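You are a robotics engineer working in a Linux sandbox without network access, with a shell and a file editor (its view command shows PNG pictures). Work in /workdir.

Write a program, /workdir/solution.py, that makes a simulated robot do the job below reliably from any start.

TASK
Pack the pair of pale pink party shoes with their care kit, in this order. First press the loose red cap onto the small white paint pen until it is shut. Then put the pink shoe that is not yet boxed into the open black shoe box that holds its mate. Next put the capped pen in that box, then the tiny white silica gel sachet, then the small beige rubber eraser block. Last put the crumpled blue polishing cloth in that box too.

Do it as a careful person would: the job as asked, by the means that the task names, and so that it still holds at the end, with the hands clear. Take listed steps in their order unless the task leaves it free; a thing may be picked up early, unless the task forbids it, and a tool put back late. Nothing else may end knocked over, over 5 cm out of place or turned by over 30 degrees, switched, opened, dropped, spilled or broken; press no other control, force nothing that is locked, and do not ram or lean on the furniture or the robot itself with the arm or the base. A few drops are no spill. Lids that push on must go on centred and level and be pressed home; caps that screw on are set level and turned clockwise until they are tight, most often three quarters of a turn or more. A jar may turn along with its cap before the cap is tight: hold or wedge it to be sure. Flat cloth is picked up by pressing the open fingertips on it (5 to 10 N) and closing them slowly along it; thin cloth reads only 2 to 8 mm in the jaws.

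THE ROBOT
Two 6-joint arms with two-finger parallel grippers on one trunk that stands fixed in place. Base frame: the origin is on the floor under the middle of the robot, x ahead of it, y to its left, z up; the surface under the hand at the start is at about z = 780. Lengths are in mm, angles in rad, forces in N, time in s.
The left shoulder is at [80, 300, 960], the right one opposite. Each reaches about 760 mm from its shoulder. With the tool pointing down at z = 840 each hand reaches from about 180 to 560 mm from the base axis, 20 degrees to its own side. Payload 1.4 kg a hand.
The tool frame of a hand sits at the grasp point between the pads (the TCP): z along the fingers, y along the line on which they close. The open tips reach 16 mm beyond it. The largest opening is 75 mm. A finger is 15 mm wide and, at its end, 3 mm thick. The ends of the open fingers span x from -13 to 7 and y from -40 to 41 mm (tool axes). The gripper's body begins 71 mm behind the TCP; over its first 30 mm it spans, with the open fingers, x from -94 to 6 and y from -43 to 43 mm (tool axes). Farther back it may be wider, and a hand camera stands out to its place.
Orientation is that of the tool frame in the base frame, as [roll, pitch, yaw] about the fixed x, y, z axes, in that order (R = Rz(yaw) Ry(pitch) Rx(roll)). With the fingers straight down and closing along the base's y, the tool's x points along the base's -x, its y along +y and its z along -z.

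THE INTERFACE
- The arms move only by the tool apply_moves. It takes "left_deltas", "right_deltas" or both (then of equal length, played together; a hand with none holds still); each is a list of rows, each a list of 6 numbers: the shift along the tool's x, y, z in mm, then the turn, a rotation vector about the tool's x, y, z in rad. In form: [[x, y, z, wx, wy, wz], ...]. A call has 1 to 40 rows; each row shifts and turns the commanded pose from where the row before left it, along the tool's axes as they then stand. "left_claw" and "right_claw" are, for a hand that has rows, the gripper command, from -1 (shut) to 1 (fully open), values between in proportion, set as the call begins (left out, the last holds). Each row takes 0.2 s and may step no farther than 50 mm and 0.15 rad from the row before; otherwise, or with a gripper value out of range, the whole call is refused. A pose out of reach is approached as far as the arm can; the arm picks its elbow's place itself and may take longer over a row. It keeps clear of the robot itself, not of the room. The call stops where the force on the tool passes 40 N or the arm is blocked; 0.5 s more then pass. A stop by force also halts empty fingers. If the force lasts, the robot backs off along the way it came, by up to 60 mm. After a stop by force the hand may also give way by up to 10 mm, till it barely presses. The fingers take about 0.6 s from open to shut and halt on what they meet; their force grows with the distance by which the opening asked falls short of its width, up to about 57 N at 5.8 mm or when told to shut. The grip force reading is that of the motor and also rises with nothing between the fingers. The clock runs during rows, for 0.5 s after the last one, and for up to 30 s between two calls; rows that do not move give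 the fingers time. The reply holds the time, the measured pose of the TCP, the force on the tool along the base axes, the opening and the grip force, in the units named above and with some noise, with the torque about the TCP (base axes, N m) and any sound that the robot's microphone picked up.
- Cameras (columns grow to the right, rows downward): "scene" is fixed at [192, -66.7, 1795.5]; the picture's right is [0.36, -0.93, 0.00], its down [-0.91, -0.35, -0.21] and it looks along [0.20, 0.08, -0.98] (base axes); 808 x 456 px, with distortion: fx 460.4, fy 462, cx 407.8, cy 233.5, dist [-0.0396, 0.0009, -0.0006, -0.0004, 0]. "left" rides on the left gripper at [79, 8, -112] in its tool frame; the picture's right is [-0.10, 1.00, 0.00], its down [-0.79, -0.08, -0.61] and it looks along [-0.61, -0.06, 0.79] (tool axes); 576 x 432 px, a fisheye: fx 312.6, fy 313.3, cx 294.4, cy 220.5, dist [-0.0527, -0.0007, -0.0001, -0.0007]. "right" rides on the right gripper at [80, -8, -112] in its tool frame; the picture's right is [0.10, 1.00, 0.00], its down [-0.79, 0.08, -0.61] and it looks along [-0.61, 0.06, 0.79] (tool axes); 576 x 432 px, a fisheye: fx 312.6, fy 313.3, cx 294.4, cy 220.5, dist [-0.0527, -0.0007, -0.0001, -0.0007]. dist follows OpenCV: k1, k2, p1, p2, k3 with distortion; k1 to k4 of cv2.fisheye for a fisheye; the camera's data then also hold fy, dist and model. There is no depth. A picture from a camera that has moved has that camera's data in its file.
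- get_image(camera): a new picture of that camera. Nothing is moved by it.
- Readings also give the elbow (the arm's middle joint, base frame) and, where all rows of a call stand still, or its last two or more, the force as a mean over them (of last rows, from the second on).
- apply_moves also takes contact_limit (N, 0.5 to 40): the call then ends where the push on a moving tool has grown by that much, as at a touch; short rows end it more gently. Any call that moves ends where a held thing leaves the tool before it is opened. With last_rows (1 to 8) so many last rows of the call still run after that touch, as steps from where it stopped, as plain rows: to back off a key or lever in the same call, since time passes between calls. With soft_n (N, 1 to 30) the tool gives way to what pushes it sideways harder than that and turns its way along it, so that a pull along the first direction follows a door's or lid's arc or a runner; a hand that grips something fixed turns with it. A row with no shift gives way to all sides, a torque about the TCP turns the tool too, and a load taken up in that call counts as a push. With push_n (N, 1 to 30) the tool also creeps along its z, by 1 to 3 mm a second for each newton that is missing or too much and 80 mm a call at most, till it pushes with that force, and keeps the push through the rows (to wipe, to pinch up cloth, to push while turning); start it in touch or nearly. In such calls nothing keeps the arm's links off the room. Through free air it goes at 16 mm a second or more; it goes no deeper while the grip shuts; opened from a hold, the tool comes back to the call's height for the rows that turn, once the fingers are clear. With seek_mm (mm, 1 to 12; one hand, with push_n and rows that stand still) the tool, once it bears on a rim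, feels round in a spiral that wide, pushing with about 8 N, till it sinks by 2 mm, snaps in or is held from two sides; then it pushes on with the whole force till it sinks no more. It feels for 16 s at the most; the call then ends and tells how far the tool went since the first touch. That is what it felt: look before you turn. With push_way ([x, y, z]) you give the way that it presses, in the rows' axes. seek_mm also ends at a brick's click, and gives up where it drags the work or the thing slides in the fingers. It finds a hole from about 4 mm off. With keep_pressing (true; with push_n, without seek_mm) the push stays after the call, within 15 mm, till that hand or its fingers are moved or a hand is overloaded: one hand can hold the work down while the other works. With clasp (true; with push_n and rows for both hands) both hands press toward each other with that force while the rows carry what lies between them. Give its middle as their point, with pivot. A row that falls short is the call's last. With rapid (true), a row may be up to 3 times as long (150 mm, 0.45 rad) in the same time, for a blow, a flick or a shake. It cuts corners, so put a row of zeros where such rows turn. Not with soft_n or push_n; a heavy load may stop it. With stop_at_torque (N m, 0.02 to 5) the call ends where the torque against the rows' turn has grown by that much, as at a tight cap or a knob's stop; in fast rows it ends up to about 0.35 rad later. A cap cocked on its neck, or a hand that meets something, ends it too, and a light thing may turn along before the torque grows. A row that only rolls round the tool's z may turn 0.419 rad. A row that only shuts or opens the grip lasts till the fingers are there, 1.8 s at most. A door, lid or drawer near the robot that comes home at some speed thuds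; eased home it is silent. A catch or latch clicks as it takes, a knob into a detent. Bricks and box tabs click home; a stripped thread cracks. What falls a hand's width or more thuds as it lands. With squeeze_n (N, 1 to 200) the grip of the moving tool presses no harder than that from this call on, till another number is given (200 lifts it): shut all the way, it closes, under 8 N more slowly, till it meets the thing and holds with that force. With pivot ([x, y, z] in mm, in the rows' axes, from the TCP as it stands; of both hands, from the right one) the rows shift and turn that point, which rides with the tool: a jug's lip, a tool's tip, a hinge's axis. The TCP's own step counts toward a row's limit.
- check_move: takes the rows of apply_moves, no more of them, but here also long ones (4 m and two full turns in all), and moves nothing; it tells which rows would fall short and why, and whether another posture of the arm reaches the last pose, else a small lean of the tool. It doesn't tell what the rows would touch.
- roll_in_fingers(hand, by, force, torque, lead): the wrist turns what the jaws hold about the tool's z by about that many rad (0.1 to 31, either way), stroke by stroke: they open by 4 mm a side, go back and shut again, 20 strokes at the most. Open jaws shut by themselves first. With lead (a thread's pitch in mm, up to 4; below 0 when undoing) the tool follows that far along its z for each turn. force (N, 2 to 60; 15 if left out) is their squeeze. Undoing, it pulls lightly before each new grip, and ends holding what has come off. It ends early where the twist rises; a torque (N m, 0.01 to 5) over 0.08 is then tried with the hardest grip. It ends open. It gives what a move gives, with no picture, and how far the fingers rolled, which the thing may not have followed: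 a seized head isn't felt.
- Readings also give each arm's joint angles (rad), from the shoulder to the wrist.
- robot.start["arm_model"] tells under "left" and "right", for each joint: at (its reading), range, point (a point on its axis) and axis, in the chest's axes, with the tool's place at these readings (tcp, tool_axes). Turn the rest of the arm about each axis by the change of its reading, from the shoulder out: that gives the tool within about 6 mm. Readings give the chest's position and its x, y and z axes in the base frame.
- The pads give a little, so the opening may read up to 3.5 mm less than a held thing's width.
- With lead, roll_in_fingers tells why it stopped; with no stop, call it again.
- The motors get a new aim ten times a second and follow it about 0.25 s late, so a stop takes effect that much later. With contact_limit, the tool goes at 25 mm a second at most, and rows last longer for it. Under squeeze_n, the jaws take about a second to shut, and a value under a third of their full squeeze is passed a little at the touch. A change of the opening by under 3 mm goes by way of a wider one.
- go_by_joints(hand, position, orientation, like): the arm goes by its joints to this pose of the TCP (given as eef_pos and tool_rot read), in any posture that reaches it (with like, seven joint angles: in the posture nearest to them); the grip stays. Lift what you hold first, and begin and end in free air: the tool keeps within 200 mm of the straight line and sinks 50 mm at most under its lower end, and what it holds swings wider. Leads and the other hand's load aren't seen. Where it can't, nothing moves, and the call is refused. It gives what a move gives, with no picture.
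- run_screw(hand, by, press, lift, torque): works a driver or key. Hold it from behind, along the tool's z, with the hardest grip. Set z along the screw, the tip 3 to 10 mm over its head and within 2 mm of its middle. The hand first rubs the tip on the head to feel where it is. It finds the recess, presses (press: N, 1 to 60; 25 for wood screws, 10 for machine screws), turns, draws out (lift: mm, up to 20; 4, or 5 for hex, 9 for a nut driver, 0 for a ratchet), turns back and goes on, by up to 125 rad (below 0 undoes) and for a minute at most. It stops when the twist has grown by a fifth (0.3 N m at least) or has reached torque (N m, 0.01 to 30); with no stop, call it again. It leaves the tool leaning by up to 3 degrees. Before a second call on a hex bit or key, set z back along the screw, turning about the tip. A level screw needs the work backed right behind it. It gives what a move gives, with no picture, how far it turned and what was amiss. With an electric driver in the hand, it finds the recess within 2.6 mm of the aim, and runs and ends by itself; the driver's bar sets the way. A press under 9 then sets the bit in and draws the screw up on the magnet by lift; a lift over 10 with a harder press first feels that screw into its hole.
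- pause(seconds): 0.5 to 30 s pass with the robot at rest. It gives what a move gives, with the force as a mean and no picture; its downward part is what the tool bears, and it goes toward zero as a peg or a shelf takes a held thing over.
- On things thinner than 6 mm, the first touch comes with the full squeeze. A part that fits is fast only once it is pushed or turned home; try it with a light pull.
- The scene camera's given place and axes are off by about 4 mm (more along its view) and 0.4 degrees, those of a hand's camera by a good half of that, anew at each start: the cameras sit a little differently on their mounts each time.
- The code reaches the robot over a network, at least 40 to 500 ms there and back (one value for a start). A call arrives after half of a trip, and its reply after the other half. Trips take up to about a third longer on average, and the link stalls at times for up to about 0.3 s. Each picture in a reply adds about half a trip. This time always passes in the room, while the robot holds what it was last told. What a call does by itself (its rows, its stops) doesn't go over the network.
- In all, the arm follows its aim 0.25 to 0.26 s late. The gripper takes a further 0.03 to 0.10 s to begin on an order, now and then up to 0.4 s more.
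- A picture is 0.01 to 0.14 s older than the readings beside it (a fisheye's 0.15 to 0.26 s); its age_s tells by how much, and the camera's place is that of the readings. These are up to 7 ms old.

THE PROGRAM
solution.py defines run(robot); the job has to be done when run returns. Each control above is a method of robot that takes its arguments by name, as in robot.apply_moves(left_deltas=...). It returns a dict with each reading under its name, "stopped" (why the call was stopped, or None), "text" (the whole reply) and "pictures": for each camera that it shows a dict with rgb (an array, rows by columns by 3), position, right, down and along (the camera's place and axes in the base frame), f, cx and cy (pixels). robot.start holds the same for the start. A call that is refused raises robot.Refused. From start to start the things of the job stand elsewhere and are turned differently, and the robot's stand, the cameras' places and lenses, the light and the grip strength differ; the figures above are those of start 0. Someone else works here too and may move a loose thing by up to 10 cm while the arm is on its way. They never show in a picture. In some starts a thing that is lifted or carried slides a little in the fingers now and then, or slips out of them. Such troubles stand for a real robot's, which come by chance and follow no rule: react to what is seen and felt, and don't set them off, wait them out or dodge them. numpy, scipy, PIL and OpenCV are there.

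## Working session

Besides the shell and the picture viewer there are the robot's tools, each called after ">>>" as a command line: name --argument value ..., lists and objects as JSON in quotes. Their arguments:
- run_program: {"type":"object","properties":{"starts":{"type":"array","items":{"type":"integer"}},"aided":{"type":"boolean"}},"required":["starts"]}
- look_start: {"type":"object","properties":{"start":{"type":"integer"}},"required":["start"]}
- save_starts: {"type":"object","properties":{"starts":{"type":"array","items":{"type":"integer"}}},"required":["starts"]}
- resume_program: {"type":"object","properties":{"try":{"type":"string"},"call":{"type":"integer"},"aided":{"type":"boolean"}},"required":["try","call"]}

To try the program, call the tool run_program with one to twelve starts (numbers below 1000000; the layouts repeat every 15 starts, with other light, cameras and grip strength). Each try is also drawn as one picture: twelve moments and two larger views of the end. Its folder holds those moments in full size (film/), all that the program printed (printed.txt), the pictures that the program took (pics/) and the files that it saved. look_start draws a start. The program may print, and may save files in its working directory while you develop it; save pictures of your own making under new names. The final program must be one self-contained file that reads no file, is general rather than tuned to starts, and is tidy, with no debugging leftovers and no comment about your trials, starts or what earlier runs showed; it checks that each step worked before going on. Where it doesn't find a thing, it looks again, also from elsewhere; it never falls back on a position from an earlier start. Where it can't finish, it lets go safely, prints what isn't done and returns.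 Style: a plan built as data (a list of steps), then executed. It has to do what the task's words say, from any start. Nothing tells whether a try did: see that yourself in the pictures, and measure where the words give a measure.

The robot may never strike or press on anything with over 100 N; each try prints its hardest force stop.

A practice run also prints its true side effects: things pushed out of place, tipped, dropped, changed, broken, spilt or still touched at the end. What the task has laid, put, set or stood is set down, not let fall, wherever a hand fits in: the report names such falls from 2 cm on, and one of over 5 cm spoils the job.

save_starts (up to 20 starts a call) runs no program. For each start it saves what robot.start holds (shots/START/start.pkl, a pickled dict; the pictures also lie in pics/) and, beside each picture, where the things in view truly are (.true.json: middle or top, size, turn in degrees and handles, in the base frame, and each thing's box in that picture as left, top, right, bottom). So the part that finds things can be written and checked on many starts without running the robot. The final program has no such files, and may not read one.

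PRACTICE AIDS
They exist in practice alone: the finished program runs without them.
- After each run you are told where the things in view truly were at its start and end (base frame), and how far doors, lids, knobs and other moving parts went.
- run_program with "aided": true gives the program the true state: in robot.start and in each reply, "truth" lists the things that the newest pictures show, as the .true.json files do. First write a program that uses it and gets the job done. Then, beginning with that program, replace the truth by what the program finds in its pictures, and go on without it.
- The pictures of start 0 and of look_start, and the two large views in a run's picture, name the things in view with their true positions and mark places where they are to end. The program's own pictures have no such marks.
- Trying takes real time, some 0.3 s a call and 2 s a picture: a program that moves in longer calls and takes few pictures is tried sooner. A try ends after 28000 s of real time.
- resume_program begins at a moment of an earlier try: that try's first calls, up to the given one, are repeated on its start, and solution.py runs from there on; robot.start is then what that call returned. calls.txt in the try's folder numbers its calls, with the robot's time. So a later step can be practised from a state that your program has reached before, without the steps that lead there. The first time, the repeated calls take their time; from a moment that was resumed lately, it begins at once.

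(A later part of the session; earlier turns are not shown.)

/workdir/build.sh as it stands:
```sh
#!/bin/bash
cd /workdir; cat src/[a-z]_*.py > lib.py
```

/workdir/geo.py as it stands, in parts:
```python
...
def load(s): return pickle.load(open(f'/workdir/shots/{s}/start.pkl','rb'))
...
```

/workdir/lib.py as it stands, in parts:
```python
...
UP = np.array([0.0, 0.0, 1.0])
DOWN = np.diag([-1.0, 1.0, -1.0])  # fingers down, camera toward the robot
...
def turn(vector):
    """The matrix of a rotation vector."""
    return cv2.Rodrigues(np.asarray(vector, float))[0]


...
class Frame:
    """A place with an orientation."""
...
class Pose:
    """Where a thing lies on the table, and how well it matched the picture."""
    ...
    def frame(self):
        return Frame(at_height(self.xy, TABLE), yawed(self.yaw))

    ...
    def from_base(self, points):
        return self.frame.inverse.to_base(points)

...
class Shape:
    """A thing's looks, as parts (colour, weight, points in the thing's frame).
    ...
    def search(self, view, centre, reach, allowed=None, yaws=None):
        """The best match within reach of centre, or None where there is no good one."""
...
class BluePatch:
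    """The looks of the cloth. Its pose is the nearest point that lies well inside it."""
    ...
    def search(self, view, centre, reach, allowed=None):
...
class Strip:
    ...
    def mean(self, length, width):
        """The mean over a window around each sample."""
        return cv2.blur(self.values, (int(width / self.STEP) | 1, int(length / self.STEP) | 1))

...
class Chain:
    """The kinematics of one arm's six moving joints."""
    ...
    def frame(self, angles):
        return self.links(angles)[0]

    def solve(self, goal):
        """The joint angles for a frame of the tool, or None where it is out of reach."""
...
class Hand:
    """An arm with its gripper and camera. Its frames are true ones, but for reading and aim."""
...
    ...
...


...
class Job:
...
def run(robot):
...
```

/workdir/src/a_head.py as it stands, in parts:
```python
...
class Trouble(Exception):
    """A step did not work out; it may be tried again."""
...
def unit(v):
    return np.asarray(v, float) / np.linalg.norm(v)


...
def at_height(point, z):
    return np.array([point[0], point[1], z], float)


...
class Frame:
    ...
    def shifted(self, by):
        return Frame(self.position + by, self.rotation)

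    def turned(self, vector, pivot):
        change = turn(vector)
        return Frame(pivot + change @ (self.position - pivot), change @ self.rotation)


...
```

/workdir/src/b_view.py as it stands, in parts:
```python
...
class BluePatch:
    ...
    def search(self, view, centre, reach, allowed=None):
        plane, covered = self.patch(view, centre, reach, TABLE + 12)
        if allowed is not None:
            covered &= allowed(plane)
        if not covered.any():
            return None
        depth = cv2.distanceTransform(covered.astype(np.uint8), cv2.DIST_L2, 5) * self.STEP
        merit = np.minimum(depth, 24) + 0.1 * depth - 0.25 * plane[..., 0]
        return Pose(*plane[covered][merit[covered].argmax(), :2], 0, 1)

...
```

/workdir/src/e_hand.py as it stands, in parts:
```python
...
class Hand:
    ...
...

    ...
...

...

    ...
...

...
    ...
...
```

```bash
        self.sign = 1 if side == "left" else -1
        self.shoulder = self.chain.points[0]
        self.error, self.doubt = np.zeros(6), self.FIRST_DOUBT  # shift, then turn about the wrist's axes
        self.load = None
        self.read(robot.start)
        self.aim = self.reading

    def read(self, reply):
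        self.reading = Frame(np.array(reply[f"{self.side}_eef_pos"], float),
                             Rotation.from_euler("xyz", reply[f"{self.side}_tool_rot"]).as_matrix())
        self.angles = np.array(reply[f"{self.side}_joint angles"])[Chain.JOINTS]
        self.width = reply[f"{self.side}_gripper_width"]

    def offset(self, frame, error):
        along = frame.rotation[:, 2]
        level = unit(np.cross(UP, frame.position - 185 * along - self.shoulder))
        swing = error[3:] @ [level, unit(np.cross(level, along)), along]
        return frame.turned(swing, frame.position).shifted(error[:3])

    def as_read(self, frame):
        return self.offset(frame, -self.error)

    @property
    def frame(self):
        return self.offset(self.reading, self.error)

    @property
    def goal(self):
        return self.offset(self.aim, self.error)

    def reaches(self, frame, margin=0.08):
        return self.chain.reaches(self.as_read(frame), margin)

    def rows(self, frames):
        steps = [last.inverse @ frame for last, frame in zip([self.aim] + frames, frames)]
        return [np.r_[step.position, turn_vector(step.rotation)].tolist() for step in steps]

    def follow(self, frames, opening=None, **options):
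        if opening is not None:
            options[f"{self.side}_claw"] = float(np.clip(opening / 37.5 - 1, -1, 1))
        drive({self: [self.as_read(frame) for frame in frames]}, **options)

    def move(self, goal, step=30, **options):
        self.follow(straight(self.goal, goal, step) + [goal], **options)

    def overhead(self, frame, height):
        """The frame raised to a height, and drawn in as far as the arm's reach asks."""
        raised = frame.shifted(max(height - frame.position[2], 0) * UP)
        inward = unit(at_height(self.shoulder - frame.position, 0))
        for distance in range(0, 150, 10):
            if self.reaches(raised.shifted(distance * inward), 0.04):
                return raised.shifted(distance * inward)
        raise Trouble(f"the {self.side} hand cannot get above its goal")

    def route(self, goal, height=CRUISE):
        """The way up, across by the joints and down."""
        first, last = self.overhead(self.goal, height), self.overhead(goal, height)
        start, end = (self.chain.solve(self.as_read(frame)) for frame in (first, last))
        frames = straight(self.goal, first)
        count = int((abs(end - start) / [0.07, 0.08, 0.1, 0.1, 0.1, 0.1]).max()) + 1
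        for part in np.arange(1, count) / count:
            frame = self.offset(self.chain.frame(start + part * (end - start)), self.error)
            frames += straight(frames[-1], frame.shifted(max(height - frame.position[2], 0) * UP), 45)
        return frames + straight(frames[-1], last, 45) + straight(last, goal)

    def shaken(self, frame, size):
        """The frame with the joints turned by a share of their shake."""
        angles = self.chain.solve(self.as_read(frame))
        return frame if angles is None else self.offset(self.chain.frame(angles + size * self.SHAKE), self.error)

    def settling(self, frame, size=1.0, fade=0.75):
        """A fading shake, which frees the joints of their friction and leaves them at the frame."""
        count = int(np.log(0.14) / np.log(fade)) + 1
        return [self.shaken(frame, size * (-fade) ** index) for index in range(count)] + [frame]

    def travel(self, goal, height=CRUISE, **options):
        self.follow(self.route(goal, height) + [goal], **options)

    def place(self, goal, size=1.0, fade=0.75, **options):
        """Go straight to a frame and settle there."""
        self.follow(straight(self.goal, goal, 20) + self.settling(goal, size, fade), **options)

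    def set_fingers(self, opening, rows=4, **options):
        self.follow([self.goal] * rows, opening, **options)

    def anchor(self):
        """Make sure of the commanded frame, which a stop leaves unknown."""
        orientation = Rotation.from_matrix(self.aim.rotation).as_euler("xyz")
        with contextlib.suppress(self.robot.Refused):
            self.read(self.robot.go_by_joints(hand=self.side, position=self.aim.position.tolist(),
                                              orientation=orientation.tolist()))

    def holds(self):
        """Whether the fingers still have their load; a lost one is forgotten."""
        if self.load and not self.load.grip.width[0] <= self.width <= self.load.grip.width[1]:
            self.load = None
        return self.load is not None

    def look(self):
        reply = self.robot.get_image(camera=self.side)
        self.read(reply)
        hidden = [self.reading.to_base(part) for part in hand_parts(self.width)]
        return View(reply["pictures"][self.side], hidden).carried(self.reading, self.frame)

    def calibrate(self, box):
        """Learn the hand's error from the box's rim. False where too little of that is seen in its place."""
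        view, error = self.look(), self.error
        view.grey  # worked out once, for all the carried copies

        def seen_with(error):
            return view.carried(self.frame, self.offset(self.reading, error))

        for reach in (30, 20, 10, 6, 6):
            points, pixels, normals = find_rim(seen_with(error), box, reach)
            if len(points) < 25:
                return False
            fit = least_squares(lambda error: np.r_[((seen_with(error).pixels(points) - pixels) * normals).sum(1),
                                                    2 * (error - self.error) / self.doubt],
                                error, loss="cauchy", f_scale=max(reach / 6, 1.5), x_scale=self.doubt)
            error = fit.x
        if (abs(fit.fun[:-6]) < 1.5).sum() < 25 or (abs(error - self.error) > 3 * self.doubt).any():
            return False
        self.error, self.doubt = error, self.LATER_DOUBT
        return True
E
sed -i 's/^import copy$/import contextlib\nimport copy/' src/a_head.py
cat > src/f_plan.py <<'E'


# ---------------------------------------------------------------- the things

@dataclass(frozen=True)
class Grip:
    """One way to take a thing."""
    turn: float  # degrees of the hand's yaw against the thing's
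    lean: float  # degrees
    width: tuple  # what the fingers read with the thing between them
    cost: float = 0.0
    back: float = 0.0  # how far the hand stands back to see all of the thing

    @property
    def opening(self):
        return min(self.width[1] + 24, 75)


@dataclass(frozen=True, eq=False)
class Thing:
    name: str
    shape: object
    solid: list  # stations (along, half width, height)
    grips: list
    spot: tuple = (0, 0, 0)  # the point of it that comes between the fingers
    pad: tuple = (0, 0, 10)  # and where, in the tool frame
    press: float = 0.0  # how far the hand is commanded beyond the table
    looks: tuple = (70, 30)  # heights over the grasp at which the hand looks
    carry: float = Hand.CRUISE
    room: float = 12.0  # the least distance of the grasp point from the box's walls

    def grasp(self, pose, grip):
        rotation = pointing_down(pose.yaw + np.radians(grip.turn), grip.lean)
        position = pose.to_base(self.spot) - rotation @ self.pad
        tips = (finger_corners(0, 1) @ rotation.T)[:, 2].min()
        return Frame(at_height(position, max(position[2], TABLE - tips)), rotation)


def grips(turns, leans, width, cost=0.0):
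    """Grips at all these turns and leans; the first lean is the best."""
    return [Grip(turn_, lean, width, cost + 0.25 * abs(lean - leans[0])) for turn_ in turns for lean in leans]


LEANS = (14, 6, 22, 30, 38)
SHOE_SOLID = [(-124, 18, 114), (-105, 30, 98), (-85, 32, 82), (-50, 32, 52), (-20, 32, 33),
              (5, 36, 22), (25, 37, 36), (45, 35, 44), (90, 19, 32), (124, 3, 16)]

OPEN_PEN = Thing("pen", PEN, [(-46, 7, 13), (46, 7, 13)], grips([180], (0, 10, 20, 30), (8, 15)), press=9)
CAP = Thing("cap", STANDING_CAP, oblong(14, 14, 32),
            [Grip(turn_, 25, (9, 17), abs(turn_ - 40) / 10) for turn_ in range(-20, 101, 20)],
            spot=(0, 0, 28), pad=(-4, 0, 0), looks=(75, 30))
LOOSE_SHOE = Thing("shoe", SHOE, SHOE_SOLID,
                   [Grip(0, 10, (46, 69)), Grip(0, 20, (46, 69), 5), Grip(180, 28, (46, 69), back=120)],
                   spot=(-72, 3, 60), pad=(0, 0, 0), looks=(105,), carry=985)
SHUT_PEN = Thing("capped pen", CAPPED_PEN, [(-46, 7, 13), (57, 7, 14)], grips([0, 180], LEANS, (8, 15)),
                 spot=(4, 0, 0), press=9)
GEL_SACHET = Thing("sachet", SACHET, oblong(46, 23, 4),
                   grips([0, 180], LEANS, (15, 27)) + grips([90, 270], LEANS, (36, 50), 10), pad=(1, 0, 15), press=12)
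RUBBER = Thing("eraser", ERASER, oblong(56, 40, 16),
               grips([0, 180], LEANS, (34, 45)) + grips([90, 270], LEANS, (50, 61), 6), pad=(0, 0, 8), press=3)
BLUE_CLOTH = Thing("cloth", CLOTH, oblong(40, 40, 20), grips([0, 15, -15, 30], (20, 26, 32, 38, 44, 50), (0.8, 45)),
                   pad=(0, 0, 12), press=14, looks=(70,), carry=1030, room=70)


# ---------------------------------------------------------------- the room to move in

class Terrain:
    """A map of the known things' heights, and of where unknown things stand."""

    CELL, CENTRE, REACH = 4, np.array([450.0, 0.0]), 640
    CLUTTER_TOP = 960.0

    def __init__(self, view, box, solids):
        self.plane = grid(self.CENTRE, self.REACH, self.CELL, TABLE)
        outside = (abs(box.from_base(self.plane)[..., :2]) - BOX_INNER).max(-1)
        self.heights = np.select([outside < -1, outside < 8], [BOX_FLOOR + 4, BOX_RIM], TABLE).astype(np.float32)
        for pose, stations, raised in solids:
            points = pose.to_base(band(stations, 2))
            np.maximum.at(self.heights.ravel(), self.cells(points), points[:, 2] + raised)
        beyond_rim = (abs(box.from_base(view.cast(self.plane, BOX_RIM))[..., :2]) - BOX_INNER).max(-1)
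        covered = ((view.sample(view.covered - view.blue, self.plane) > 0.5)
                   & (np.minimum(outside, beyond_rim) > 14) & (self.plane[..., 0] > box.x - 100))
        self.clutter = cv2.blur(cv2.morphologyEx(covered.astype(np.float32), cv2.MORPH_OPEN, self.disc(28)), (7, 7))

    def disc(self, radius):
        return cv2.getStructuringElement(cv2.MORPH_ELLIPSE, (2 * (radius // self.CELL) + 1,) * 2)

    def steps(self, offsets):
        """Offsets as steps in the flattened map."""
        return np.rint(offsets[..., :2] / self.CELL).astype(int) @ [len(self.plane), 1]

    def cells(self, points):
        return self.steps(points - self.plane[0, 0])

    def widened(self, margin):
        return cv2.dilate(self.heights, self.disc(margin)).ravel()

    def choose_grip(self, hand, thing, pose):
        """The grip within reach that keeps the hand farthest from everything else."""
        maps, options = (self.widened(4), self.widened(12)), []
        for grip in thing.grips:
            grasp = thing.grasp(pose, grip)
            if not (hand.reaches(grasp) and hand.reaches(grasp.shifted(thing.looks[-1] * UP))):
                continue
            points = grasp.to_base(hand_points(grip.opening))
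            cells, z = self.cells(points), points[:, 2]
            sunk = [max((heights[cells] - z).max(), 0) for heights in maps]
            risk = (self.clutter.ravel()[cells] * np.maximum(self.CLUTTER_TOP - z, 0)).mean()
            options.append((grip.cost + 2 * sunk[0] + 0.4 * sunk[1] + 3 * risk, len(options), grip))
        if not options:
            raise Trouble(f"the {thing.name} is out of the {hand.side} hand's reach")
        return min(options)[2]

    def choose_spot(self, hand, box):
        """The tool's frame within reach at which its load comes to rest lowest in the box."""
        load = hand.load
        half = BOX_INNER - load.thing.room
        spots = box.to_base(block(*(np.linspace(-h, h, int(h / 3) + 1) for h in half), (0,)))
        cells, radii = self.cells(spots), np.linalg.norm((spots - hand.shoulder)[:, :2], axis=1)
        underside = load.frame.to_base(band(load.thing.solid, 5) * [1, 1, 0])
        points = np.vstack([hand_points(hand.width + 10), underside])
        maps = self.widened(4), self.widened(12)
        heading = np.arctan2(box.y - hand.shoulder[1], box.x - hand.shoulder[0])
        options, queue = [], []
        for yaw, tilt, bank in product(np.radians(range(-105, 106, 15)), (0, -12, 12, 24), (0, -15, 15)):
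            rotation = pointing_down(heading + yaw, load.grip.lean + tilt, bank)
            offsets = points @ rotation.T
            offsets = offsets[offsets[:, 2] < 125]
            reached = cells[:, None] + self.steps(offsets)
            tight, roomy = ((heights[reached] - offsets[:, 2].astype(np.float32)).max(1) for heights in maps)
            costs = 0.7 * tight + 0.3 * roomy + 0.3 * np.hypot(tilt, bank) + 0.02 * radii
            heapq.heappush(queue, (costs.min(), len(options)))
            options.append((rotation, tight, costs))
        while queue[0][0] < np.inf:
            index = queue[0][1]
            rotation, heights, costs = options[index]
            best = costs.argmin()
            frame = Frame(at_height(spots[best], heights[best]), rotation)
            if hand.reaches(frame) and hand.reaches(Frame(at_height(spots[best], BOX_RIM + 45), rotation), 0.05):
                return frame
            costs[radii > radii[best] - 8] = np.inf
            heapq.heapreplace(queue, (costs.min(), index))
        raise Trouble(f"the box is out of the {hand.side} hand's reach")
E
cat > src/g_cap.py <<'E'


# ---------------------------------------------------------------- capping

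class Capping:
    """Joins the pen in the left hand and the cap in the right one, in the air between the arms."""

    MEETING = np.array([330.0, 155.0, 912.0])
    WAY = np.array([0.0, -0.8, 0.6])  # the pen points this way
    PEN_SPIN, CAP_SPIN = np.radians([-8, -97])  # about that, so that the cameras look across each other
    SHUT_DEPTH = 21.5  # of the nib's tip in the cap

    def __init__(self, left, right):
        self.left, self.right = left, right
        self.nib, self.pen_way = left.load.frame.to_base([46, 0, 6.2]), left.load.frame.rotation[:, 0]
        self.mouth, self.cap_way = right.load.frame.position, right.load.frame.rotation[:, 2]
        self.shift, self.bend = np.zeros(3), np.zeros(3)  # where the cameras see the cap, against the readings

    def holding(self, point, way, spin, gap):
        """The tool frame that brings a held point, and the way through it, onto the meeting line."""
        closing = turn(self.WAY * spin) @ unit(np.cross(self.WAY, UP))
        rotation = Rotation.align_vectors([self.WAY, closing], [way, [0, 1, 0]])[0].as_matrix()
        return Frame(self.MEETING + gap * self.WAY - rotation @ point, rotation)

    def lines(self):
        """The nib's tip, the pen's way, the cap's mouth and the way into it, by the readings."""
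        left, right = self.left.frame, self.right.frame
        return (left.to_base(self.nib), left.rotation @ self.pen_way,
                right.to_base(self.mouth), right.rotation @ self.cap_way)

    def gauge(self, reach):
        """Measure with both hand cameras how the cap lies against the pen."""
        views = self.left.look(), self.right.look()
        nib, way, mouth, into = self.lines()
        pens = [find_nib(views[0], nib, way, reach), find_nib(views[1], nib - self.shift, way, reach)]
        caps = [find_mouth(views[0], mouth + self.shift, into, reach), find_mouth(views[1], mouth, into, reach)]
        sides = [unit(np.cross(way, pen[0] - view.position)) for pen, view in zip(pens, views)]
        lengthwise = unit(np.cross(pens[0][0] - views[0].position, sides[0]))
        apart, bent = np.moveaxis(np.array(caps) - pens, 1, 0)
        offset = np.linalg.solve(sides + [lengthwise], np.r_[(apart * sides).sum(1), apart[0] @ lengthwise])
        bend = np.linalg.solve(sides + [way], np.r_[(bent * sides).sum(1), 0])
        self.nib = self.left.frame.inverse.to_base(pens[0][0])
        self.pen_way = pens[0][1] @ self.left.frame.rotation
        self.shift, self.bend = offset - (mouth - pens[0][0]), bend - (into - pens[0][1])

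    def misfit(self):
        """The gap from the nib to the mouth, the cap's sideways offset, and its turn out of line."""
        nib, way, mouth, into = self.lines()
        offset = mouth + self.shift - nib
        return offset @ way, offset - (offset @ way) * way, np.cross(way, into + self.bend)

    def in_line(self, gap):
        """The right hand's frame that puts the cap on the pen's line, that far ahead of the nib."""
        _, way, mouth, _ = self.lines()
        now, aside, swing = self.misfit()
        return self.right.frame.turned(-swing, mouth).shifted((gap - now) * way - aside)

    def meet(self):
        pen = self.holding(self.nib, self.pen_way, self.PEN_SPIN, 0)
        cap = self.holding(self.mouth, self.cap_way, self.CAP_SPIN, 26)
        self.left.travel(pen)
        self.left.place(pen)
        self.right.travel(cap.shifted(70 * self.WAY))
        self.right.place(cap)
        self.gauge(18)

    def line_up(self):
        for gap in (12, 7, 7, 7, 7, 7):
            self.right.place(self.in_line(gap), fade=0.84)
            self.gauge(7)
            gap, aside, swing = self.misfit()
            if gap < 10 and np.linalg.norm(aside) < 1.5 and np.linalg.norm(swing) < 0.05:
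                return

    def slide_on(self):
        """Push the cap lightly over the pen's neck, shaking it in. False where it does not get there."""
        shakes = np.random.default_rng(0)
        for size in (0.5, 0.9, 1.3):
            goal = self.in_line(-self.SHUT_DEPTH - 6 * size)
            frames = straight(self.right.goal, goal, 1.5) + [goal] * 8
            signs = np.repeat(shakes.choice((-1, 1), (len(frames), 6)), 2, 0)
            self.right.follow([self.right.shaken(frame, size * signs[index] * (-1) ** index)
                               for index, frame in enumerate(frames)] + [goal])
            self.left.read(self.right.robot.pause(seconds=0.5))
            gap, aside, _ = self.misfit()
            if np.linalg.norm(aside) > 6:
                return False
            if gap < -15:
                return True
        return False

    def press(self):
        """Press the two together with both arms, then ease off. True where the cap snapped home."""
        _, way, mouth, _ = self.lines()
        postures = {self.left: (self.left.angles, way), self.right: (self.right.angles, -way)}

        def push(forces):
            return drive({hand: [hand.chain.pushing(angles, force * direction, mouth) for force in forces]
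                          for hand, (angles, direction) in postures.items()})["text"]

        force, heard = 3, ""
        for harder in (18, 26):
            heard += push(np.r_[np.arange(force, harder, 1.5), [harder] * 3])
            force = harder
            if "snap" in heard or "click" in heard:
                break
        push(np.r_[np.arange(force, 0, -3), 0, 0])
        return "snap" in heard or "click" in heard

    def part(self):
        """Draw the right hand back along the pen."""
        self.right.move(self.right.frame.shifted(60 * self.lines()[1]), step=10)

    def join(self):
        """True where the pen is shut; the cap is then left on it."""
        self.meet()
        self.line_up()
        shut = self.slide_on() and self.press()
        if shut:
            self.right.load = None
            self.right.set_fingers(45)
        self.part()
        return shut
E
cat > src/h_job.py <<'E'


# ---------------------------------------------------------------- the job

class Job:
    """What is known of the table, and what the hands can do on it."""

    TABLE_MIDDLE = np.array([500.0, 0.0])

    def __init__(self, robot):
        self.robot = robot
        self.left, self.right = self.hands = Hand(robot, "left"), Hand(robot, "right")
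        self.loose = [OPEN_PEN, CAP, LOOSE_SHOE, GEL_SACHET, RUBBER, BLUE_CLOTH]
        self.places = {}  # of the loose things, as last seen
        self.box, self.scene, self.shoes = None, None, []
        self.laid = []  # small things in the box: (pose, solid, height of the underside)
        self.let_go = set()  # things that left the fingers over the box

    # ---- looking

    def park(self, hand):
        """Take the hand out of the way and out of the scene camera's view."""
        rest = Frame(np.array([280, 400 * hand.sign, 1010.0]), pointing_down(0.4 * hand.sign))
        if np.linalg.norm(hand.goal.position - rest.position) > 30:
            hand.travel(rest, hand.load.thing.carry if hand.load else Hand.CRUISE)

    def in_box(self, points, margin=0.0):
        return (abs(self.box.from_base(points)[..., :2]) < BOX_INNER + margin).all(-1)

    def search(self, view, thing):
        """Where a thing lies on the table outside the box, in a picture."""
        reach = 800 if thing is BLUE_CLOTH else 620

        def allowed(points):
            radii = [np.linalg.norm((points - hand.shoulder)[..., :2], axis=-1) for hand in self.hands]
            return (np.minimum(*radii) < reach) & ~self.in_box(points, 10)

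        return thing.shape.search(view, self.TABLE_MIDDLE, 440, allowed)

    def boxed_shoes(self):
        yaws = self.box.yaw + np.radians([end + turn_ for end in (0, 180) for turn_ in range(-16, 17, 8)])
        lanes = (self.box.to_base([0, side * 38, 0])[:2] for side in (1, -1))
        found = [BOXED_SHOE.search(self.scene, lane, 20, yaws=yaws) for lane in lanes]
        found = sorted((pose for pose in found if pose), key=lambda pose: -pose.score)
        return found[:1] if len(found) == 2 and found[0].distance(found[1]) < 45 else found

    def survey(self):
        """Park the hands and see with the scene camera where everything is."""
        for hand in self.hands:
            self.park(hand)
        self.scene = View(self.robot.get_image(camera="scene")["pictures"]["scene"])
        box = BOX.search(self.scene, self.TABLE_MIDDLE, 300)
        if box is None:
            raise Trouble("the shoe box is not seen")
        self.box = box
        self.shoes = self.boxed_shoes()
        self.places = {thing: self.search(self.scene, thing) for thing in self.loose}

    def lookout(self, hand, height=955, ahead=-55, aside=165):
        """A frame beside the box from which the hand sees its rim and the table."""
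        return hand.overhead(Frame(self.box.to_base([ahead, aside * hand.sign, 0]), DOWN), height)

    def sight_box(self, hand):
        """Calibrate the hand on the box's rim."""
        height = hand.load.thing.carry if hand.load else 955
        for ahead, aside in ((-55, 165), (-100, 110)):
            frame = self.lookout(hand, height, ahead, aside)
            hand.travel(frame, height)
            if hand.calibrate(self.box):
                return
        raise Trouble(f"the {hand.side} hand does not see the box where it was")

    def locate(self, thing):
        """Where a loose thing lies. What the scene camera misses, the hands look for."""
        for hand, (ahead, aside) in product(self.hands, ((-55, 165), (-130, 260), (40, 260))):
            if self.places.get(thing) is None and not hand.load:
                hand.travel(self.lookout(hand, 1000, ahead, aside), opening=75)
                self.places[thing] = self.search(hand.look(), thing)
                self.park(hand)
        if self.places.get(thing) is None:
            raise Trouble(f"the {thing.name} is not found")
        return self.places[thing]

    def terrain(self, without=None):
        solids = [(pose, SHOE_SOLID, BOX_FLOOR + 3 - TABLE) for pose in self.shoes] + self.laid
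        solids += [(pose, thing.solid, 0) for thing, pose in self.places.items() if pose and thing is not without]
        return Terrain(self.scene, self.box, solids)

    # ---- handling

    def pick(self, hand, thing):
        pose = self.locate(thing)
        grip = self.terrain(thing).choose_grip(hand, thing, pose)
        if hand.doubt is Hand.FIRST_DOUBT:
            self.sight_box(hand)
        for height in thing.looks:
            grasp = thing.grasp(pose, grip)
            back = grip.back * unit(at_height(grasp.rotation[:, 0], 0))
            hover = hand.overhead(grasp.shifted(back), grasp.position[2] + height)
            if height == thing.looks[0]:
                hand.travel(hover, opening=75)
            hand.place(hover)
            pose = thing.shape.confirm(hand.look(), pose)
            if pose is None:
                raise Trouble(f"the {thing.name} is not where it was seen")
        grasp = thing.grasp(pose, grip)
        if grip.back:
            hand.move(hand.overhead(grasp, hover.position[2]))
        hand.place(grasp.shifted(10 * UP if thing.press else 0), 0.8, opening=grip.opening)
        if thing.press:
            hand.move(grasp.shifted(-thing.press * UP), step=5)
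        if hand.frame.position[2] > grasp.position[2] + 9:
            raise Trouble(f"the fingers met something above the {thing.name}")
        held = hand.frame.inverse @ pose.frame
        hand.set_fingers(0, 8, squeeze_n=20)
        hand.set_fingers(0, 2, squeeze_n=200)
        hand.load = Load(thing, grip, held.shifted([0, -held.to_base(thing.spot)[1], 0]), grasp)
        self.places[thing] = None
        self.check_load(hand, thing)
        hand.move(hand.overhead(grasp, grasp.position[2] + 35), step=10)
        self.check_load(hand, thing)

    @staticmethod
    def check_load(hand, thing):
        if not hand.holds():
            raise Trouble(f"the {thing.name} is not in the fingers, which read {hand.width} mm")

    def release(self, hand):
        """Open the fingers just enough, and draw them straight up."""
        thing, hand.load = hand.load.thing, None
        if self.in_box(hand.frame.position):
            self.let_go.add(thing)
        hand.set_fingers(hand.width + (35 if thing is BLUE_CLOTH else 10), 5)
        hand.move(hand.overhead(hand.goal, hand.frame.position[2] + 45), step=8)

    def put_back(self, hand):
        """Set the load down where it was taken."""
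        thing, grasp = hand.load.thing, hand.load.taken_at
        hand.travel(grasp.shifted(20 * UP), thing.carry)
        hand.move(grasp.shifted(-3 * UP), step=5)
        self.release(hand)

    def recover(self):
        """After trouble: free the fingers, rise, and make sure of the commanded frames."""
        for hand in self.hands:
            had = hand.load
            hand.read(self.robot.pause(seconds=0.5))
            if had and not hand.holds() and self.in_box(hand.frame.position):
                self.let_go.add(had.thing)
            if not hand.load:
                hand.set_fingers(hand.width + 12)
        for hand in reversed(self.hands):
            hand.move(hand.overhead(hand.goal, hand.load.thing.carry if hand.load else Hand.CRUISE), step=15)
            hand.anchor()
            self.park(hand)

    # ---- the steps

    def cap_pen(self, thing):
        if not self.right.load:
            self.pick(self.right, CAP)
            self.right.travel(Frame(Capping.MEETING + [0, -230, 90], pointing_down(0.9, 25)))
        if not self.left.load:
            self.pick(self.left, OPEN_PEN)
        if not Capping(self.left, self.right).join():
            raise Trouble("the cap did not go on")
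        self.loose = [thing] + [other for other in self.loose if other not in (OPEN_PEN, CAP)]
        self.park(self.right)
        self.put_back(self.left)

    def is_capped(self, thing):
        return thing in self.loose

    def take(self, thing):
        """The hand that holds the thing, having picked it up if need be."""
        for hand in self.hands:
            if hand.load and hand.load.thing is thing:
                return hand
            if hand.load:
                self.put_back(hand)
                self.survey()
        pose = self.locate(thing)
        hand = min(self.hands, key=lambda hand: np.linalg.norm(pose.xy - hand.shoulder[:2]))
        self.pick(hand, thing)
        return hand

    def pack_shoe(self, thing):
        if len(self.shoes) != 1:
            raise Trouble("the shoe in the box is not seen")
        hand, mate = self.take(thing), self.shoes[0]
        mate_y = self.box.from_base(at_height(mate.xy, TABLE))[1]
        side, facing = -np.sign(mate_y), 1 if hand.load.grip.turn == 0 else -1
        alongside = facing * np.cos(mate.yaw - self.box.yaw) > 0
        lane = (mate_y + side * (38 + BOX_INNER[1])) / 2 - (0 if alongside else 6 * side)
        resting = Pose(*self.box.to_base([-4 * facing, lane, 0])[:2], self.box.yaw + (np.pi if facing < 0 else 0))
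        goal = resting.frame.shifted((BOX_FLOOR - TABLE) * UP) @ hand.load.frame.inverse
        # The wide front of the shoe passes the rim turned toward the middle of the box.
        inward = goal.turned(-side * facing * np.radians(4 if alongside else 1) * UP, goal.position)
        self.sight_box(hand)
        hand.travel(hand.overhead(inward, thing.carry), thing.carry)
        hand.calibrate(self.box)
        hand.place(inward.shifted(105 * UP))
        self.check_load(hand, thing)
        for frame, height in ((inward, 80), (inward, 60), (inward, 40), (goal, 20), (goal, 0)):
            hand.move(frame.shifted(height * UP), step=7)
            if hand.frame.position[2] > goal.position[2] + max(height + 6, 28):
                raise Trouble("the shoe caught on its way into the box")
        self.check_load(hand, thing)
        self.release(hand)

    def is_shoe_boxed(self, thing):
        return self.is_boxed(thing) and len(self.shoes) == 2

    def pack(self, thing):
        hand = self.take(thing)
        goal = self.terrain().choose_spot(hand, self.box)
        self.sight_box(hand)
        hand.travel(hand.overhead(goal, thing.carry), thing.carry)
        hand.calibrate(self.box)
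        hand.place(hand.overhead(goal, max(BOX_RIM + 45, goal.position[2] + 20)))
        hand.place(goal.shifted(18 * UP), 0.7)
        self.check_load(hand, thing)
        hand.move(goal.shifted(-5 * UP), step=5)
        if hand.frame.position[2] > goal.position[2] + 20:
            raise Trouble(f"the {thing.name} met something high in the box")
        laid = hand.frame @ hand.load.frame
        self.laid.append((Pose(*laid.position[:2], np.arctan2(*laid.rotation[1::-1, 0])),
                          thing.solid, laid.position[2] - TABLE))
        self.release(hand)

    def is_boxed(self, thing):
        """Whether the thing was let go over the box and is nowhere on the table."""
        if self.places.get(thing) is not None:
            self.let_go.discard(thing)
        return thing in self.let_go


@dataclass(frozen=True)
class Step:
    words: str
    action: object
    check: object
    thing: Thing


PLAN = [
    Step("press the cap onto the pen", Job.cap_pen, Job.is_capped, SHUT_PEN),
    Step("put the shoe into the box", Job.pack_shoe, Job.is_shoe_boxed, LOOSE_SHOE),
    Step("put the pen into the box", Job.pack, Job.is_boxed, SHUT_PEN),
    Step("put the sachet into the box", Job.pack, Job.is_boxed, GEL_SACHET),
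    Step("put the eraser into the box", Job.pack, Job.is_boxed, RUBBER),
    Step("put the cloth into the box", Job.pack, Job.is_boxed, BLUE_CLOTH),
]
TRIES = 5


def carry_out(job, step):
    """Try a step until the survey after it shows it done."""
    troubled = job.box is None
    for _ in range(2 * TRIES):
        try:
            if troubled:
                job.recover()
            else:
                step.action(job, step.thing)
            job.survey()
            troubled = False
            if step.check(job, step.thing):
                return True
        except Trouble as trouble:
            print(f"{step.words}: {trouble}")
            troubled = True
    return False


def run(robot):
    job = Job(robot)
    for number, step in enumerate(PLAN):
        if not carry_out(job, step):
            for hand in job.hands:
                with contextlib.suppress(Trouble):
                    if hand.load:
                        job.put_back(hand)
                    job.park(hand)
            print("Not done:", "; ".join(step.words for step in PLAN[number:]))
            return
        print("Done:", step.words)
E
./build.sh; python3 -c "import lib"; wc -l lib.py
```

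```text
1293 lib.py
```

```bash
cd /workdir; cat > mock.py <<'E'
import lib, sys, time
from lib import *; from geo import load
np.set_printoptions(precision=1,suppress=True,linewidth=200)
class Mock:
    class Refused(Exception): pass
    def __init__(s,n):
        s.start=load(n); s.ch={k:Chain(s.start,k) for k in('left','right')}; s.t=0; s.calls=0; s.pics=0
        s.fr={k:Frame(np.array(s.start[k+'_eef_pos']),Rotation.from_euler('xyz',s.start[k+'_tool_rot']).as_matrix()) for k in s.ch}; s.w={'left':75,'right':75}; s.next=0
    def reply(s):
        r=dict(stopped=None,text='heard: snap',pictures=s.start['pictures']); s.calls+=1
        for k,f in s.fr.items():
            q=s.ch[k].solve(f); q=np.zeros(6) if q is None else q
            r[k+'_eef_pos']=f.position; r[k+'_tool_rot']=Rotation.from_matrix(f.rotation).as_euler('xyz'); r[k+'_joint angles']=np.insert(q,2,0); r[k+'_gripper_width']=s.w[k]
        return r
    def apply_moves(s,**a):
        for k in s.ch:
            rows=a.get(k+'_deltas',[]); assert len(rows)<=40
            for r in rows:
                r=np.array(r); assert np.linalg.norm(r[:3])<=50 and np.linalg.norm(r[3:])<=.15,r
                s.fr[k]=s.fr[k]@Frame(r[:3],turn(r[3:]))
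                if s.ch[k].solve(s.fr[k]) is None: print('   unreachable',k,s.fr[k].position)
            if k+'_claw' in a: s.w[k]=s.next if a[k+'_claw']==-1 else (a[k+'_claw']+1)*37.5
        s.t+=.7+.2*max(len(a.get(k+'_deltas',[])) for k in s.ch); return s.reply()
    def pause(s,seconds): s.t+=seconds; return s.reply()
    def get_image(s,camera): s.pics+=1; s.t+=.4; return s.reply()
    def go_by_joints(s,**a): return s.reply()
def ang(R):
    e=Rotation.from_matrix(R@DOWN.T).as_euler('ZYX',degrees=True); return e*[1,-1,1]
Shape.confirm=lambda s,v,p:p; BluePatch.confirm=staticmethod(lambda v,p:p)
def cal(s,b): s.doubt=Hand.LATER_DOUBT; s.robot.pics+=1; return True
Hand.calibrate=cal; Capping.gauge=lambda s,r:None
cg=Terrain.choose_grip
def cg2(s,h,t,p):
    g=cg(s,h,t,p); h.robot.next=np.mean(g.width); f=t.grasp(p,g); print('  grip',t.name,h.side,f.position,ang(f.rotation),'w',g.width); return g
Terrain.choose_grip=cg2
cs=Terrain.choose_spot
def cs2(s,h,b):
    t=time.time(); f=cs(s,h,b); print('       spot',b.from_base(f.position),ang(f.rotation),'%.1fs'%(time.time()-t)); return f
Terrain.choose_spot=cs2
sv=Job.survey
def sv2(s):
    sv(s)
    if SHUT_PEN in s.loose: s.places[SHUT_PEN]=Job.search(s,s.scene,OPEN_PEN)
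    for t in s.let_go: s.places[t]=None
    if LOOSE_SHOE in s.let_go: s.shoes.append(s.mockshoe)
Job.survey=sv2
rl=Job.release
def rl2(s,h):
    if h.load.thing is LOOSE_SHOE:
        f=h.frame@h.load.frame; s.mockshoe=Pose(*f.position[:2],np.arctan2(*f.rotation[1::-1,0])); print('       shoe',s.box.from_base(f.position),np.degrees(s.mockshoe.yaw).round())
    rl(s,h)
Job.release=rl2
lib.print=lambda *a:None if a[0]=='Done:' else print(*a)
for n in map(int,sys.argv[1:]):
    print('start',n); m=Mock(n); t=time.time(); run(m); print('  time %.0f calls %d pics %d cpu %.0f'%(m.t,m.calls,m.pics,time.time()-t))
E
python3 mock.py 0 1 2 2>&1 | tail -70
```

```text
  grip capped pen left [337.8 197.  797. ] [ 2.3 14.   0. ] w (8, 15)
       spot [ 0.  -9.3 54.7] [-86.  14.   0.] 0.3s
  grip sachet left [537. 250. 797.] [-16.9  14.    0. ] w (15, 27)
       spot [-103.2   46.3   56.3] [64. 14.  0.] 0.3s
  grip eraser left [504.2 188.5 797. ] [-19.7  14.    0. ] w (34, 45)
       spot [-18.2  34.   69.6] [-26.  14.  -0.] 0.4s
  grip cloth right [ 649.6 -167.   796.3] [ 0. 38.  0.] w (0.8, 45)
       spot [ 33.2 -13.   66.3] [70.8 38.   0. ] 0.1s
put the cloth into the box: the right hand cannot get above its goal
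put the cloth into the box: the right hand cannot get above its goal
put the cloth into the box: the right hand cannot get above its goal
put the cloth into the box: the right hand cannot get above its goal
put the cloth into the box: the right hand cannot get above its goal
put the cloth into the box: the right hand cannot get above its goal
put the cloth into the box: the right hand cannot get above its goal
put the cloth into the box: the right hand cannot get above its goal
put the cloth into the box: the right hand cannot get above its goal
put the cloth into the box: the right hand cannot get above its goal
Not done: put the cloth into the box
  time 368 calls 187 pics 28 cpu 21
start 1
  grip cap right [307.9 120.2 806.3] [100.  25.   0.] w (9, 17)
  grip pen left [343.2 139.8 796. ] [ 1.5 -0.   0. ] w (8, 15)
  grip shoe right [ 293.5 -207.1  840. ] [-10.5  10.    0. ] w (46, 69)
       shoe [-4.  42.2  3. ] -2.0
  grip capped pen left [336.8 139.6 797. ] [ 1.5 14.   0. ] w (8, 15)
       spot [103.2   9.3  46. ] [-106.   26.   15.] 0.4s
  grip sachet left [490.7 234.6 797. ] [-13.9  14.    0. ] w (15, 27)
       spot [-6.1 40.1 52.6] [-1. 14.  0.] 0.3s
  grip eraser left [457.3 159.2 797. ] [-17.4  14.    0. ] w (34, 45)
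       spot [ 0.  -9.3 60. ] [-16.  14.   0.] 0.3s
  grip cloth right [ 653.6 -227.   796.7] [ 0. 32.  0.] w (0.8, 45)
       spot [69.5 13.  58.7] [-9.8 32.  -0. ] 0.0s
put the cloth into the box: the right hand cannot get above its goal
put the cloth into the box: the right hand cannot get above its goal
put the cloth into the box: the right hand cannot get above its goal
put the cloth into the box: the right hand cannot get above its goal
put the cloth into the box: the right hand cannot get above its goal
put the cloth into the box: the right hand cannot get above its goal
put the cloth into the box: the right hand cannot get above its goal
put the cloth into the box: the right hand cannot get above its goal
put the cloth into the box: the right hand cannot get above its goal
put the cloth into the box: the right hand cannot get above its goal
Not done: put the cloth into the box
  time 365 calls 186 pics 28 cpu 18
start 2
  grip cap right [370.5 125.9 806.3] [40. 25.  0.] w (9, 17)
  grip pen left [409.2 145.  796. ] [ 2.2 -0.   0. ] w (8, 15)
  grip shoe right [ 359.  -200.5  840. ] [-10.2  10.    0. ] w (46, 69)
       shoe [-4.  43.3  3. ] -2.0
  grip capped pen left [402.8 144.8 797. ] [ 2.2 14.   0. ] w (8, 15)
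       spot [ 0.   9.3 54.5] [ 64.5  14.  -15. ] 0.6s
  grip sachet left [582.6 251.5 797. ] [11.6 14.  -0. ] w (15, 27)
       spot [103.2  -3.1  36. ] [-10.5  38.  -15. ] 0.4s
  grip eraser left [571.6 146.3 797. ] [-0.2 14.   0. ] w (34, 45)
       spot [-12.1  34.   69.4] [-25.5  14.    0. ] 0.7s
  grip cloth right [ 719.8 -218.   794.9] [ 0. 50.  0.] w (0.8, 45)
       spot [69.5 -6.5 55.9] [76.1 50.   0. ] 0.0s
put the cloth into the box: the right hand cannot get above its goal
put the cloth into the box: the right hand cannot get above its goal
put the cloth into the box: the right hand cannot get above its goal
put the cloth into the box: the right hand cannot get above its goal
put the cloth into the box: the right hand cannot get above its goal
put the cloth into the box: the right hand cannot get above its goal
put the cloth into the box: the right hand cannot get above its goal
put the cloth into the box: the right hand cannot get above its goal
put the cloth into the box: the right hand cannot get above its goal
put the cloth into the box: the right hand cannot get above its goal
Not done: put the cloth into the box
  time 358 calls 186 pics 28 cpu 17
```

```bash
cd /workdir; python3 - <<'E'
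s=open('src/e_hand.py').read()
i=s.index('    def overhead('); j=s.index('    def route(')
s=s[:i]+'''    def overhead(self, frame, height):
        """The frame raised to a height; drawn in and leaned as far as the arm's reach asks."""
        raised = frame.shifted(max(height - frame.position[2], 0) * UP)
        inward = unit(at_height(self.shoulder - frame.position, 0))
        for excess in range(0, 130, 8):
            leaned = raised.turned(np.cross(UP, inward) * max(excess - 16, 0) / 150, raised.position)
            if self.reaches(leaned.shifted(excess * inward), 0.04):
                return leaned.shifted(excess * inward)
        raise Trouble(f"the {self.side} hand cannot get above its goal")

'''+s[j:]
open('src/e_hand.py','w').write(s)
s=open('src/b_view.py').read()
s=s.replace('''        merit = np.minimum(depth, 24) + 0.1 * depth - 0.25 * plane[..., 0]
''','''        merit = (np.interp(depth, (0, 12, 30, 90), (-40, 12, 30, 36))
                 - np.interp(plane[..., 0], (0, 660, 1000), (0, 60, 330)))
''')
open('src/b_view.py','w').write(s)
s=open('src/f_plan.py').read()
s=s.replace("(20, 26, 32, 38, 44, 50)","(20, 26, 32, 37, 41, 45)")
open('src/f_plan.py','w').write(s)
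s=open('src/h_job.py').read()
s=s.replace("hand.move(goal.shifted(-5 * UP), step=5)","hand.move(goal.shifted(-9 * UP), step=5)")
open('src/h_job.py','w').write(s)
E
./build.sh; python3 mock.py 2 3 4 5 6 7 8 9 10 11 12 13 14 2>&1 | sed 's/  */ /g; s/grip //; s/ w (.*//' | tr '\n' '|' | sed 's/|start/\nstart/g'
```

```text
start 2| cap right [370.5 125.9 806.3] [40. 25. 0.]| pen left [409.2 145. 796. ] [ 2.2 -0. 0. ]| shoe right [ 359. -200.5 840. ] [-10.2 10. 0. ]| shoe [-4. 43.3 3. ] -2.0| capped pen left [402.8 144.8 797. ] [ 2.2 14. 0. ]| spot [ 0. 9.3 54.5] [ 64.5 14. -15. ] 0.7s| sachet left [582.6 251.5 797. ] [11.6 14. -0. ]| spot [103.2 -3.1 36. ] [-10.5 38. -15. ] 0.5s| eraser left [571.6 146.3 797. ] [-0.2 14. 0. ]| spot [-12.1 40.1 66.3] [-55.5 14. 0. ] 0.9s| cloth right [ 693.8 -227.8 795.6] [-15. 45. 0.]| spot [ 69.5 -13. 55.8] [61.1 45. 0. ] 0.1s| time 341 calls 145 pics 31 cpu 27
start 3| cap right [313.6 124.9 806.3] [100. 25. 0.]| pen left [347.8 145.8 796. ] [ 2.2 -0. 0. ]| shoe right [ 412.6 -233.1 840. ] [-0.6 28. -0. ]| shoe [ 4. 36.6 3. ] 179.0| capped pen left [341.3 145.5 797. ] [ 2.2 14. 0. ]| spot [ 0. 21.6 54.8] [-74.7 14. 0. ] 0.4s| sachet left [568.9 186.6 797. ] [39.4 14. 0. ]| spot [-97.1 46.3 56.8] [-74.7 14. 0. ] 0.4s| eraser left [521.2 116.2 797. ] [-48.7 14. 0. ]| spot [-6.1 40.1 65.8] [-59.7 14. 0. ] 0.3s| cloth right [ 656.6 -215. 796.7] [ 0. 32. 0.]| spot [ 9.1 -13. 61.1] [-54.5 32. -0. ] 0.1s| time 347 calls 146 pics 31 cpu 24
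start 4| cap right [297.7 127.4 806.3] [40. 25. 0.]| pen left [337.8 146.2 796. ] [ 2.9 -0. 0. ]| shoe right [ 299.2 -206.9 840. ] [-5.1 10. 0. ]| shoe [-4. 43.3 3. ] -2.0| capped pen left [331.3 145.9 797. ] [ 2.9 14. -0. ]| spot [109.3 -15.4 40.4] [-105.8 26. 15. ] 0.4s| sachet left [503.2 291.9 797. ] [-14.8 14. 0. ]| spot [-6.1 40.1 52.6] [-0.8 14. 0. ] 0.3s| eraser left [478.9 173.4 797. ] [-4.3 14. 0. ]| spot [-6.1 34. 59.9] [-0.8 14. 0. ] 0.3s| cloth right [ 653.6 -218. 796.7] [ 0. 32. 0.]| spot [ 69.5 -13. 52.2] [51. 32. 0.] 0.0s| time 340 calls 145 pics 31 cpu 24
start 5| cap right [309.5 158.4 806.3] [40. 25. 0.]| pen left [348. 177.5 796. ] [ 2.9 -0. 0. ]| shoe right [ 420.8 -201.2 840. ] [ 2.4 28. 0. ]| shoe [ 4. 38.1 3. ] 179.0| capped pen left [341.6 177.2 797. ] [ 2.9 14. 0. ]| spot [ 6.1 21.6 54.7] [-117.1 14. 0. ] 0.3s| sachet left [572.8 307.4 796.9] [88.3 30. -0. ]| spot [ 85. -40.1 54.4] [-12.1 30. 0. ] 0.3s| eraser left [449.8 180.4 797. ] [-125.9 14. 0. ]| spot [-24.3 34. 65.4] [-12.1 14. 0. ] 0.5s| cloth right [ 653.6 -188. 796.7] [ 0. 32. 0.]| spot [ 9.1 -6.5 59.1] [-36.5 32. -0. ] 0.1s| time 359 calls 147 pics 31 cpu 28
start 6| cap right [305.6 114.9 806.3] [100. 25. 0.]| pen left [339. 134.9 796.8] [ 2.2 10. -0. ]| shoe right [ 464.8 -258.5 840. ] [-3.4 28. 0. ]| shoe [ 4. 35.8 3. ] 178.0| capped pen left [334.3 134.8 797. ] [ 2.2 14. 0. ]| spot [-0. -3.1 54.7] [-76.5 14. 0. ] 0.4s| sachet left [319.4 197.8 797. ] [ 5.4 14. 0. ]| spot [-109.3 46.3 49. ] [-1.5 14. -0. ] 0.4s| eraser left [371.8 78.7 796.5] [70.3 6. 0. ]| spot [-60.7 46.3 64.1] [-106.5 6. 0. ] 0.4s| cloth right [ 656.9 -222.6 796.7] [15. 32. 0.]| spot [ 3. -6.5 56.4] [110.1 32. -0. ] 0.0s| time 360 calls 147 pics 31 cpu 27
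start 7| cap right [312.6 117.4 806.3] [100. 25. 0.]| pen left [347.2 138. 796. ] [ 2.3 -0. 0. ]| shoe right [ 441.3 -246.1 840. ] [-9. 28. 0.]| shoe [ 4. 35.2 3. ] 178.0| capped pen left [340.8 137.7 797. ] [ 2.3 14. 0. ]| spot [ 0. -3.1 53.8] [-75.6 14. 0. ] 0.4s| sachet left [382.3 183.2 797. ] [42.8 14. 0. ]| spot [-109.3 46.3 48.6] [-0.6 14. 0. ] 0.3s| eraser left [475.2 100.6 796.9] [-17.4 30. 0. ]| spot [-91.1 46.3 62.6] [-90.6 30. 0. ] 0.4s| cloth right [ 653.6 -227. 796.7] [ 0. 32. 0.]| spot [ 3. -13. 57.3] [109.7 32. -0. ] 0.0s| time 357 calls 147 pics 31 cpu 29
start 8| cap right [306.5 118.2 806.3] [40. 25. 0.]| pen left [344.8 137.2 796. ] [ 2.5 -0. 0. ]| shoe right [ 469.7 -215.1 840. ] [ 9.2 28. 0. ]| shoe [ 4. 36.7 3. ] 179.0| capped pen left [338.3 137. 797. ] [ 2.5 14. -0. ]| spot [ 0. -3.1 54.7] [-90.7 14. 0. ] 0.3s| sachet left [421.6 221.8 797. ] [-43.1 14. 0. ]| spot [-103.2 52.5 57.4] [-90.7 14. 0. ] 0.4s| eraser left [488.9 135.1 797. ] [-27.3 14. 0. ]| spot [-24.3 34. 65.6] [-0.7 14. 0. ] 0.3s| cloth right [ 653.6 -227. 796.7] [ 0. 32. 0.]| spot [21.2 6.5 62.7] [-25.5 32. 0. ] 0.0s| time 348 calls 147 pics 31 cpu 23
start 9| cap right [310.5 170.7 806.3] [40. 25. 0.]| pen left [348.5 189.5 796. ] [ 2.5 -0. 0. ]| shoe right [ 417.4 -156.7 840. ] [-3. 28. -0.]| shoe [ 4. 36.4 3. ] 178.0| capped pen left [342.1 189.2 797. ] [ 2.5 14. -0. ]| spot [ 0. -3.1 55.8] [-70.7 14. 0. ] 0.3s| sachet left [580.8 278.4 796.3] [51.9 38. -0. ]| spot [ 97.1 -40.1 47.2] [-10.7 38. -0. ] 0.5s| eraser left [525.6 202.5 797. ] [-23.3 14. -0. ]| spot [-30.4 34. 66.7] [ 4.3 14. -0. ] 0.5s| cloth right [ 650.6 -173. 796.7] [ 0. 32. 0.]| spot [ 3. -13. 60.8] [-50.1 32. -0. ] 0.1s| time 339 calls 146 pics 31 cpu 25
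start 10| cap right [308. 120.7 806.3] [40. 25. 0.]| pen left [346.2 139.5 796. ] [ 1.8 -0. 0. ]| shoe right [ 337.8 -222.9 840. ] [ 9.2 10. 0. ]| shoe [-4. 42.1 3. ] -1.0| capped pen left [339.8 139.3 797. ] [ 1.8 14. 0. ]| spot [97.1 3.1 45.2] [-120.6 26. 15. ] 0.5s| sachet left [547.3 229.2 797. ] [23.5 14. 0. ]| spot [-6.1 40.1 52.6] [-0.6 14. 0. ] 0.4s| eraser left [547.6 156.4 797. ] [-77.4 14. -0. ]| spot [-6.1 34. 59.6] [-0.6 14. 0. ] 0.4s| cloth right [ 653.6 -227. 796.7] [ 0. 32. 0.]| spot [ 3. -13. 58.7] [109.9 32. 0. ] 0.1s| time 351 calls 145 pics 31 cpu 28
start 11| cap right [317.6 124.9 806.3] [100. 25. 0.]| pen left [352.2 145.5 796. ] [ 2.5 -0. 0. ]| shoe right [ 433.2 -228.1 840. ] [-0.6 28. 0. ]| shoe [ 4. 36.7 3. ] 179.0| capped pen left [345.8 145.2 797. ] [ 2.5 14. -0. ]| spot [ 0. -3.1 53.8] [-89.5 14. 0. ] 0.4s| sachet left [359.2 244. 797. ] [-72. 14. 0.]| spot [-97.1 40.1 57.9] [60.5 14. -0. ] 0.4s| eraser left [404.6 91.9 797. ] [73.7 14. 0. ]| spot [-54.6 46.3 64.9] [-89.5 14. 0. ] 0.4s| cloth right [ 653.9 -219.4 796.7] [-15. 32. 0.]| spot [ -3. -13. 58.8] [-55. 32. 0.] 0.1s| time 355 calls 146 pics 31 cpu 27
start 12| cap right [310.1 117.4 806.3] [100. 25. 0.]| pen left [343.5 138.5 796. ] [ 4. -0. 0.]| shoe right [ 297.4 -201.3 840. ] [-11.1 10. -0. ]| shoe [-4. 43.9 3. ] -1.0| capped pen left [337.1 138.1 797. ] [ 4. 14. -0.]| spot [-0. 3.1 53. ] [-90.5 14. 0. ] 0.4s| sachet left [472.7 291.1 796.5] [10.5 6. 0. ]| spot [103.2 -3.1 31.4] [-150.5 -6. 15. ] 0.3s| eraser left [515.8 124.7 797. ] [-42.4 14. 0. ]| spot [ 0. 40.1 63.9] [-120.5 14. 0. ] 0.5s| cloth right [ 653.6 -224. 796.7] [ 0. 32. 0.]| spot [ 69.5 -13. 55. ] [49.6 32. -0. ] 0.0s| time 367 calls 149 pics 31 cpu 23
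start 13| cap right [300.7 113.9 806.3] [40. 25. 0.]| pen left [338.8 132.8 796. ] [ 2.2 -0. 0. ]| shoe right [ 275.5 -227.1 840. ] [ 1. 10. 0.]| shoe [-4. 41.4 3. ] -1.0| capped pen left [332.3 132.5 797. ] [ 2.2 14. 0. ]| spot [ 0. -3.1 53. ] [-91.6 14. 0. ] 0.4s| sachet left [333.9 265.3 797. ] [-5.7 14. -0. ]| spot [97.1 -3.1 34.7] [ -1.6 26. -15. ] 0.4s| eraser left [455.2 95.1 797.1] [-56. 22. -0.]| spot [85. 34. 60.9] [-31.6 22. 0. ] 0.6s| cloth right [ 653.6 -224. 796.7] [ 0. 32. 0.]| spot [ 69.5 -13. 56.5] [49.8 32. -0. ] 0.1s| time 343 calls 146 pics 31 cpu 24
start 14| cap right [302.7 114.4 806.3] [40. 25. 0.]| pen left [341. 133.8 796. ] [ 2.9 -0. 0. ]| shoe right [ 292.7 -211.8 840. ] [-9.7 10. 0. ]| shoe [-4. 42. 3.] -2.0| capped pen left [334.6 133.4 797. ] [ 2.9 14. -0. ]| spot [-6.1 3.1 53. ] [-76.1 14. 0. ] 0.5s| sachet left [514.4 320.1 796.3] [96.3 38. 0. ]| spot [103.2 -9.3 38.5] [-1.1 38. -0. ] 0.5s| eraser left [438.8 100.9 797.1] [-50.3 22. 0. ]| spot [78.9 27.8 61.9] [-16.1 22. -0. ] 0.5s| cloth right [ 653.6 -230. 796.7] [ 0. 32. 0.]| spot [-3. -6.5 56.4] [109.4 32. -0. ] 0.0s| time 351 calls 145 pics 31 cpu 26|
```

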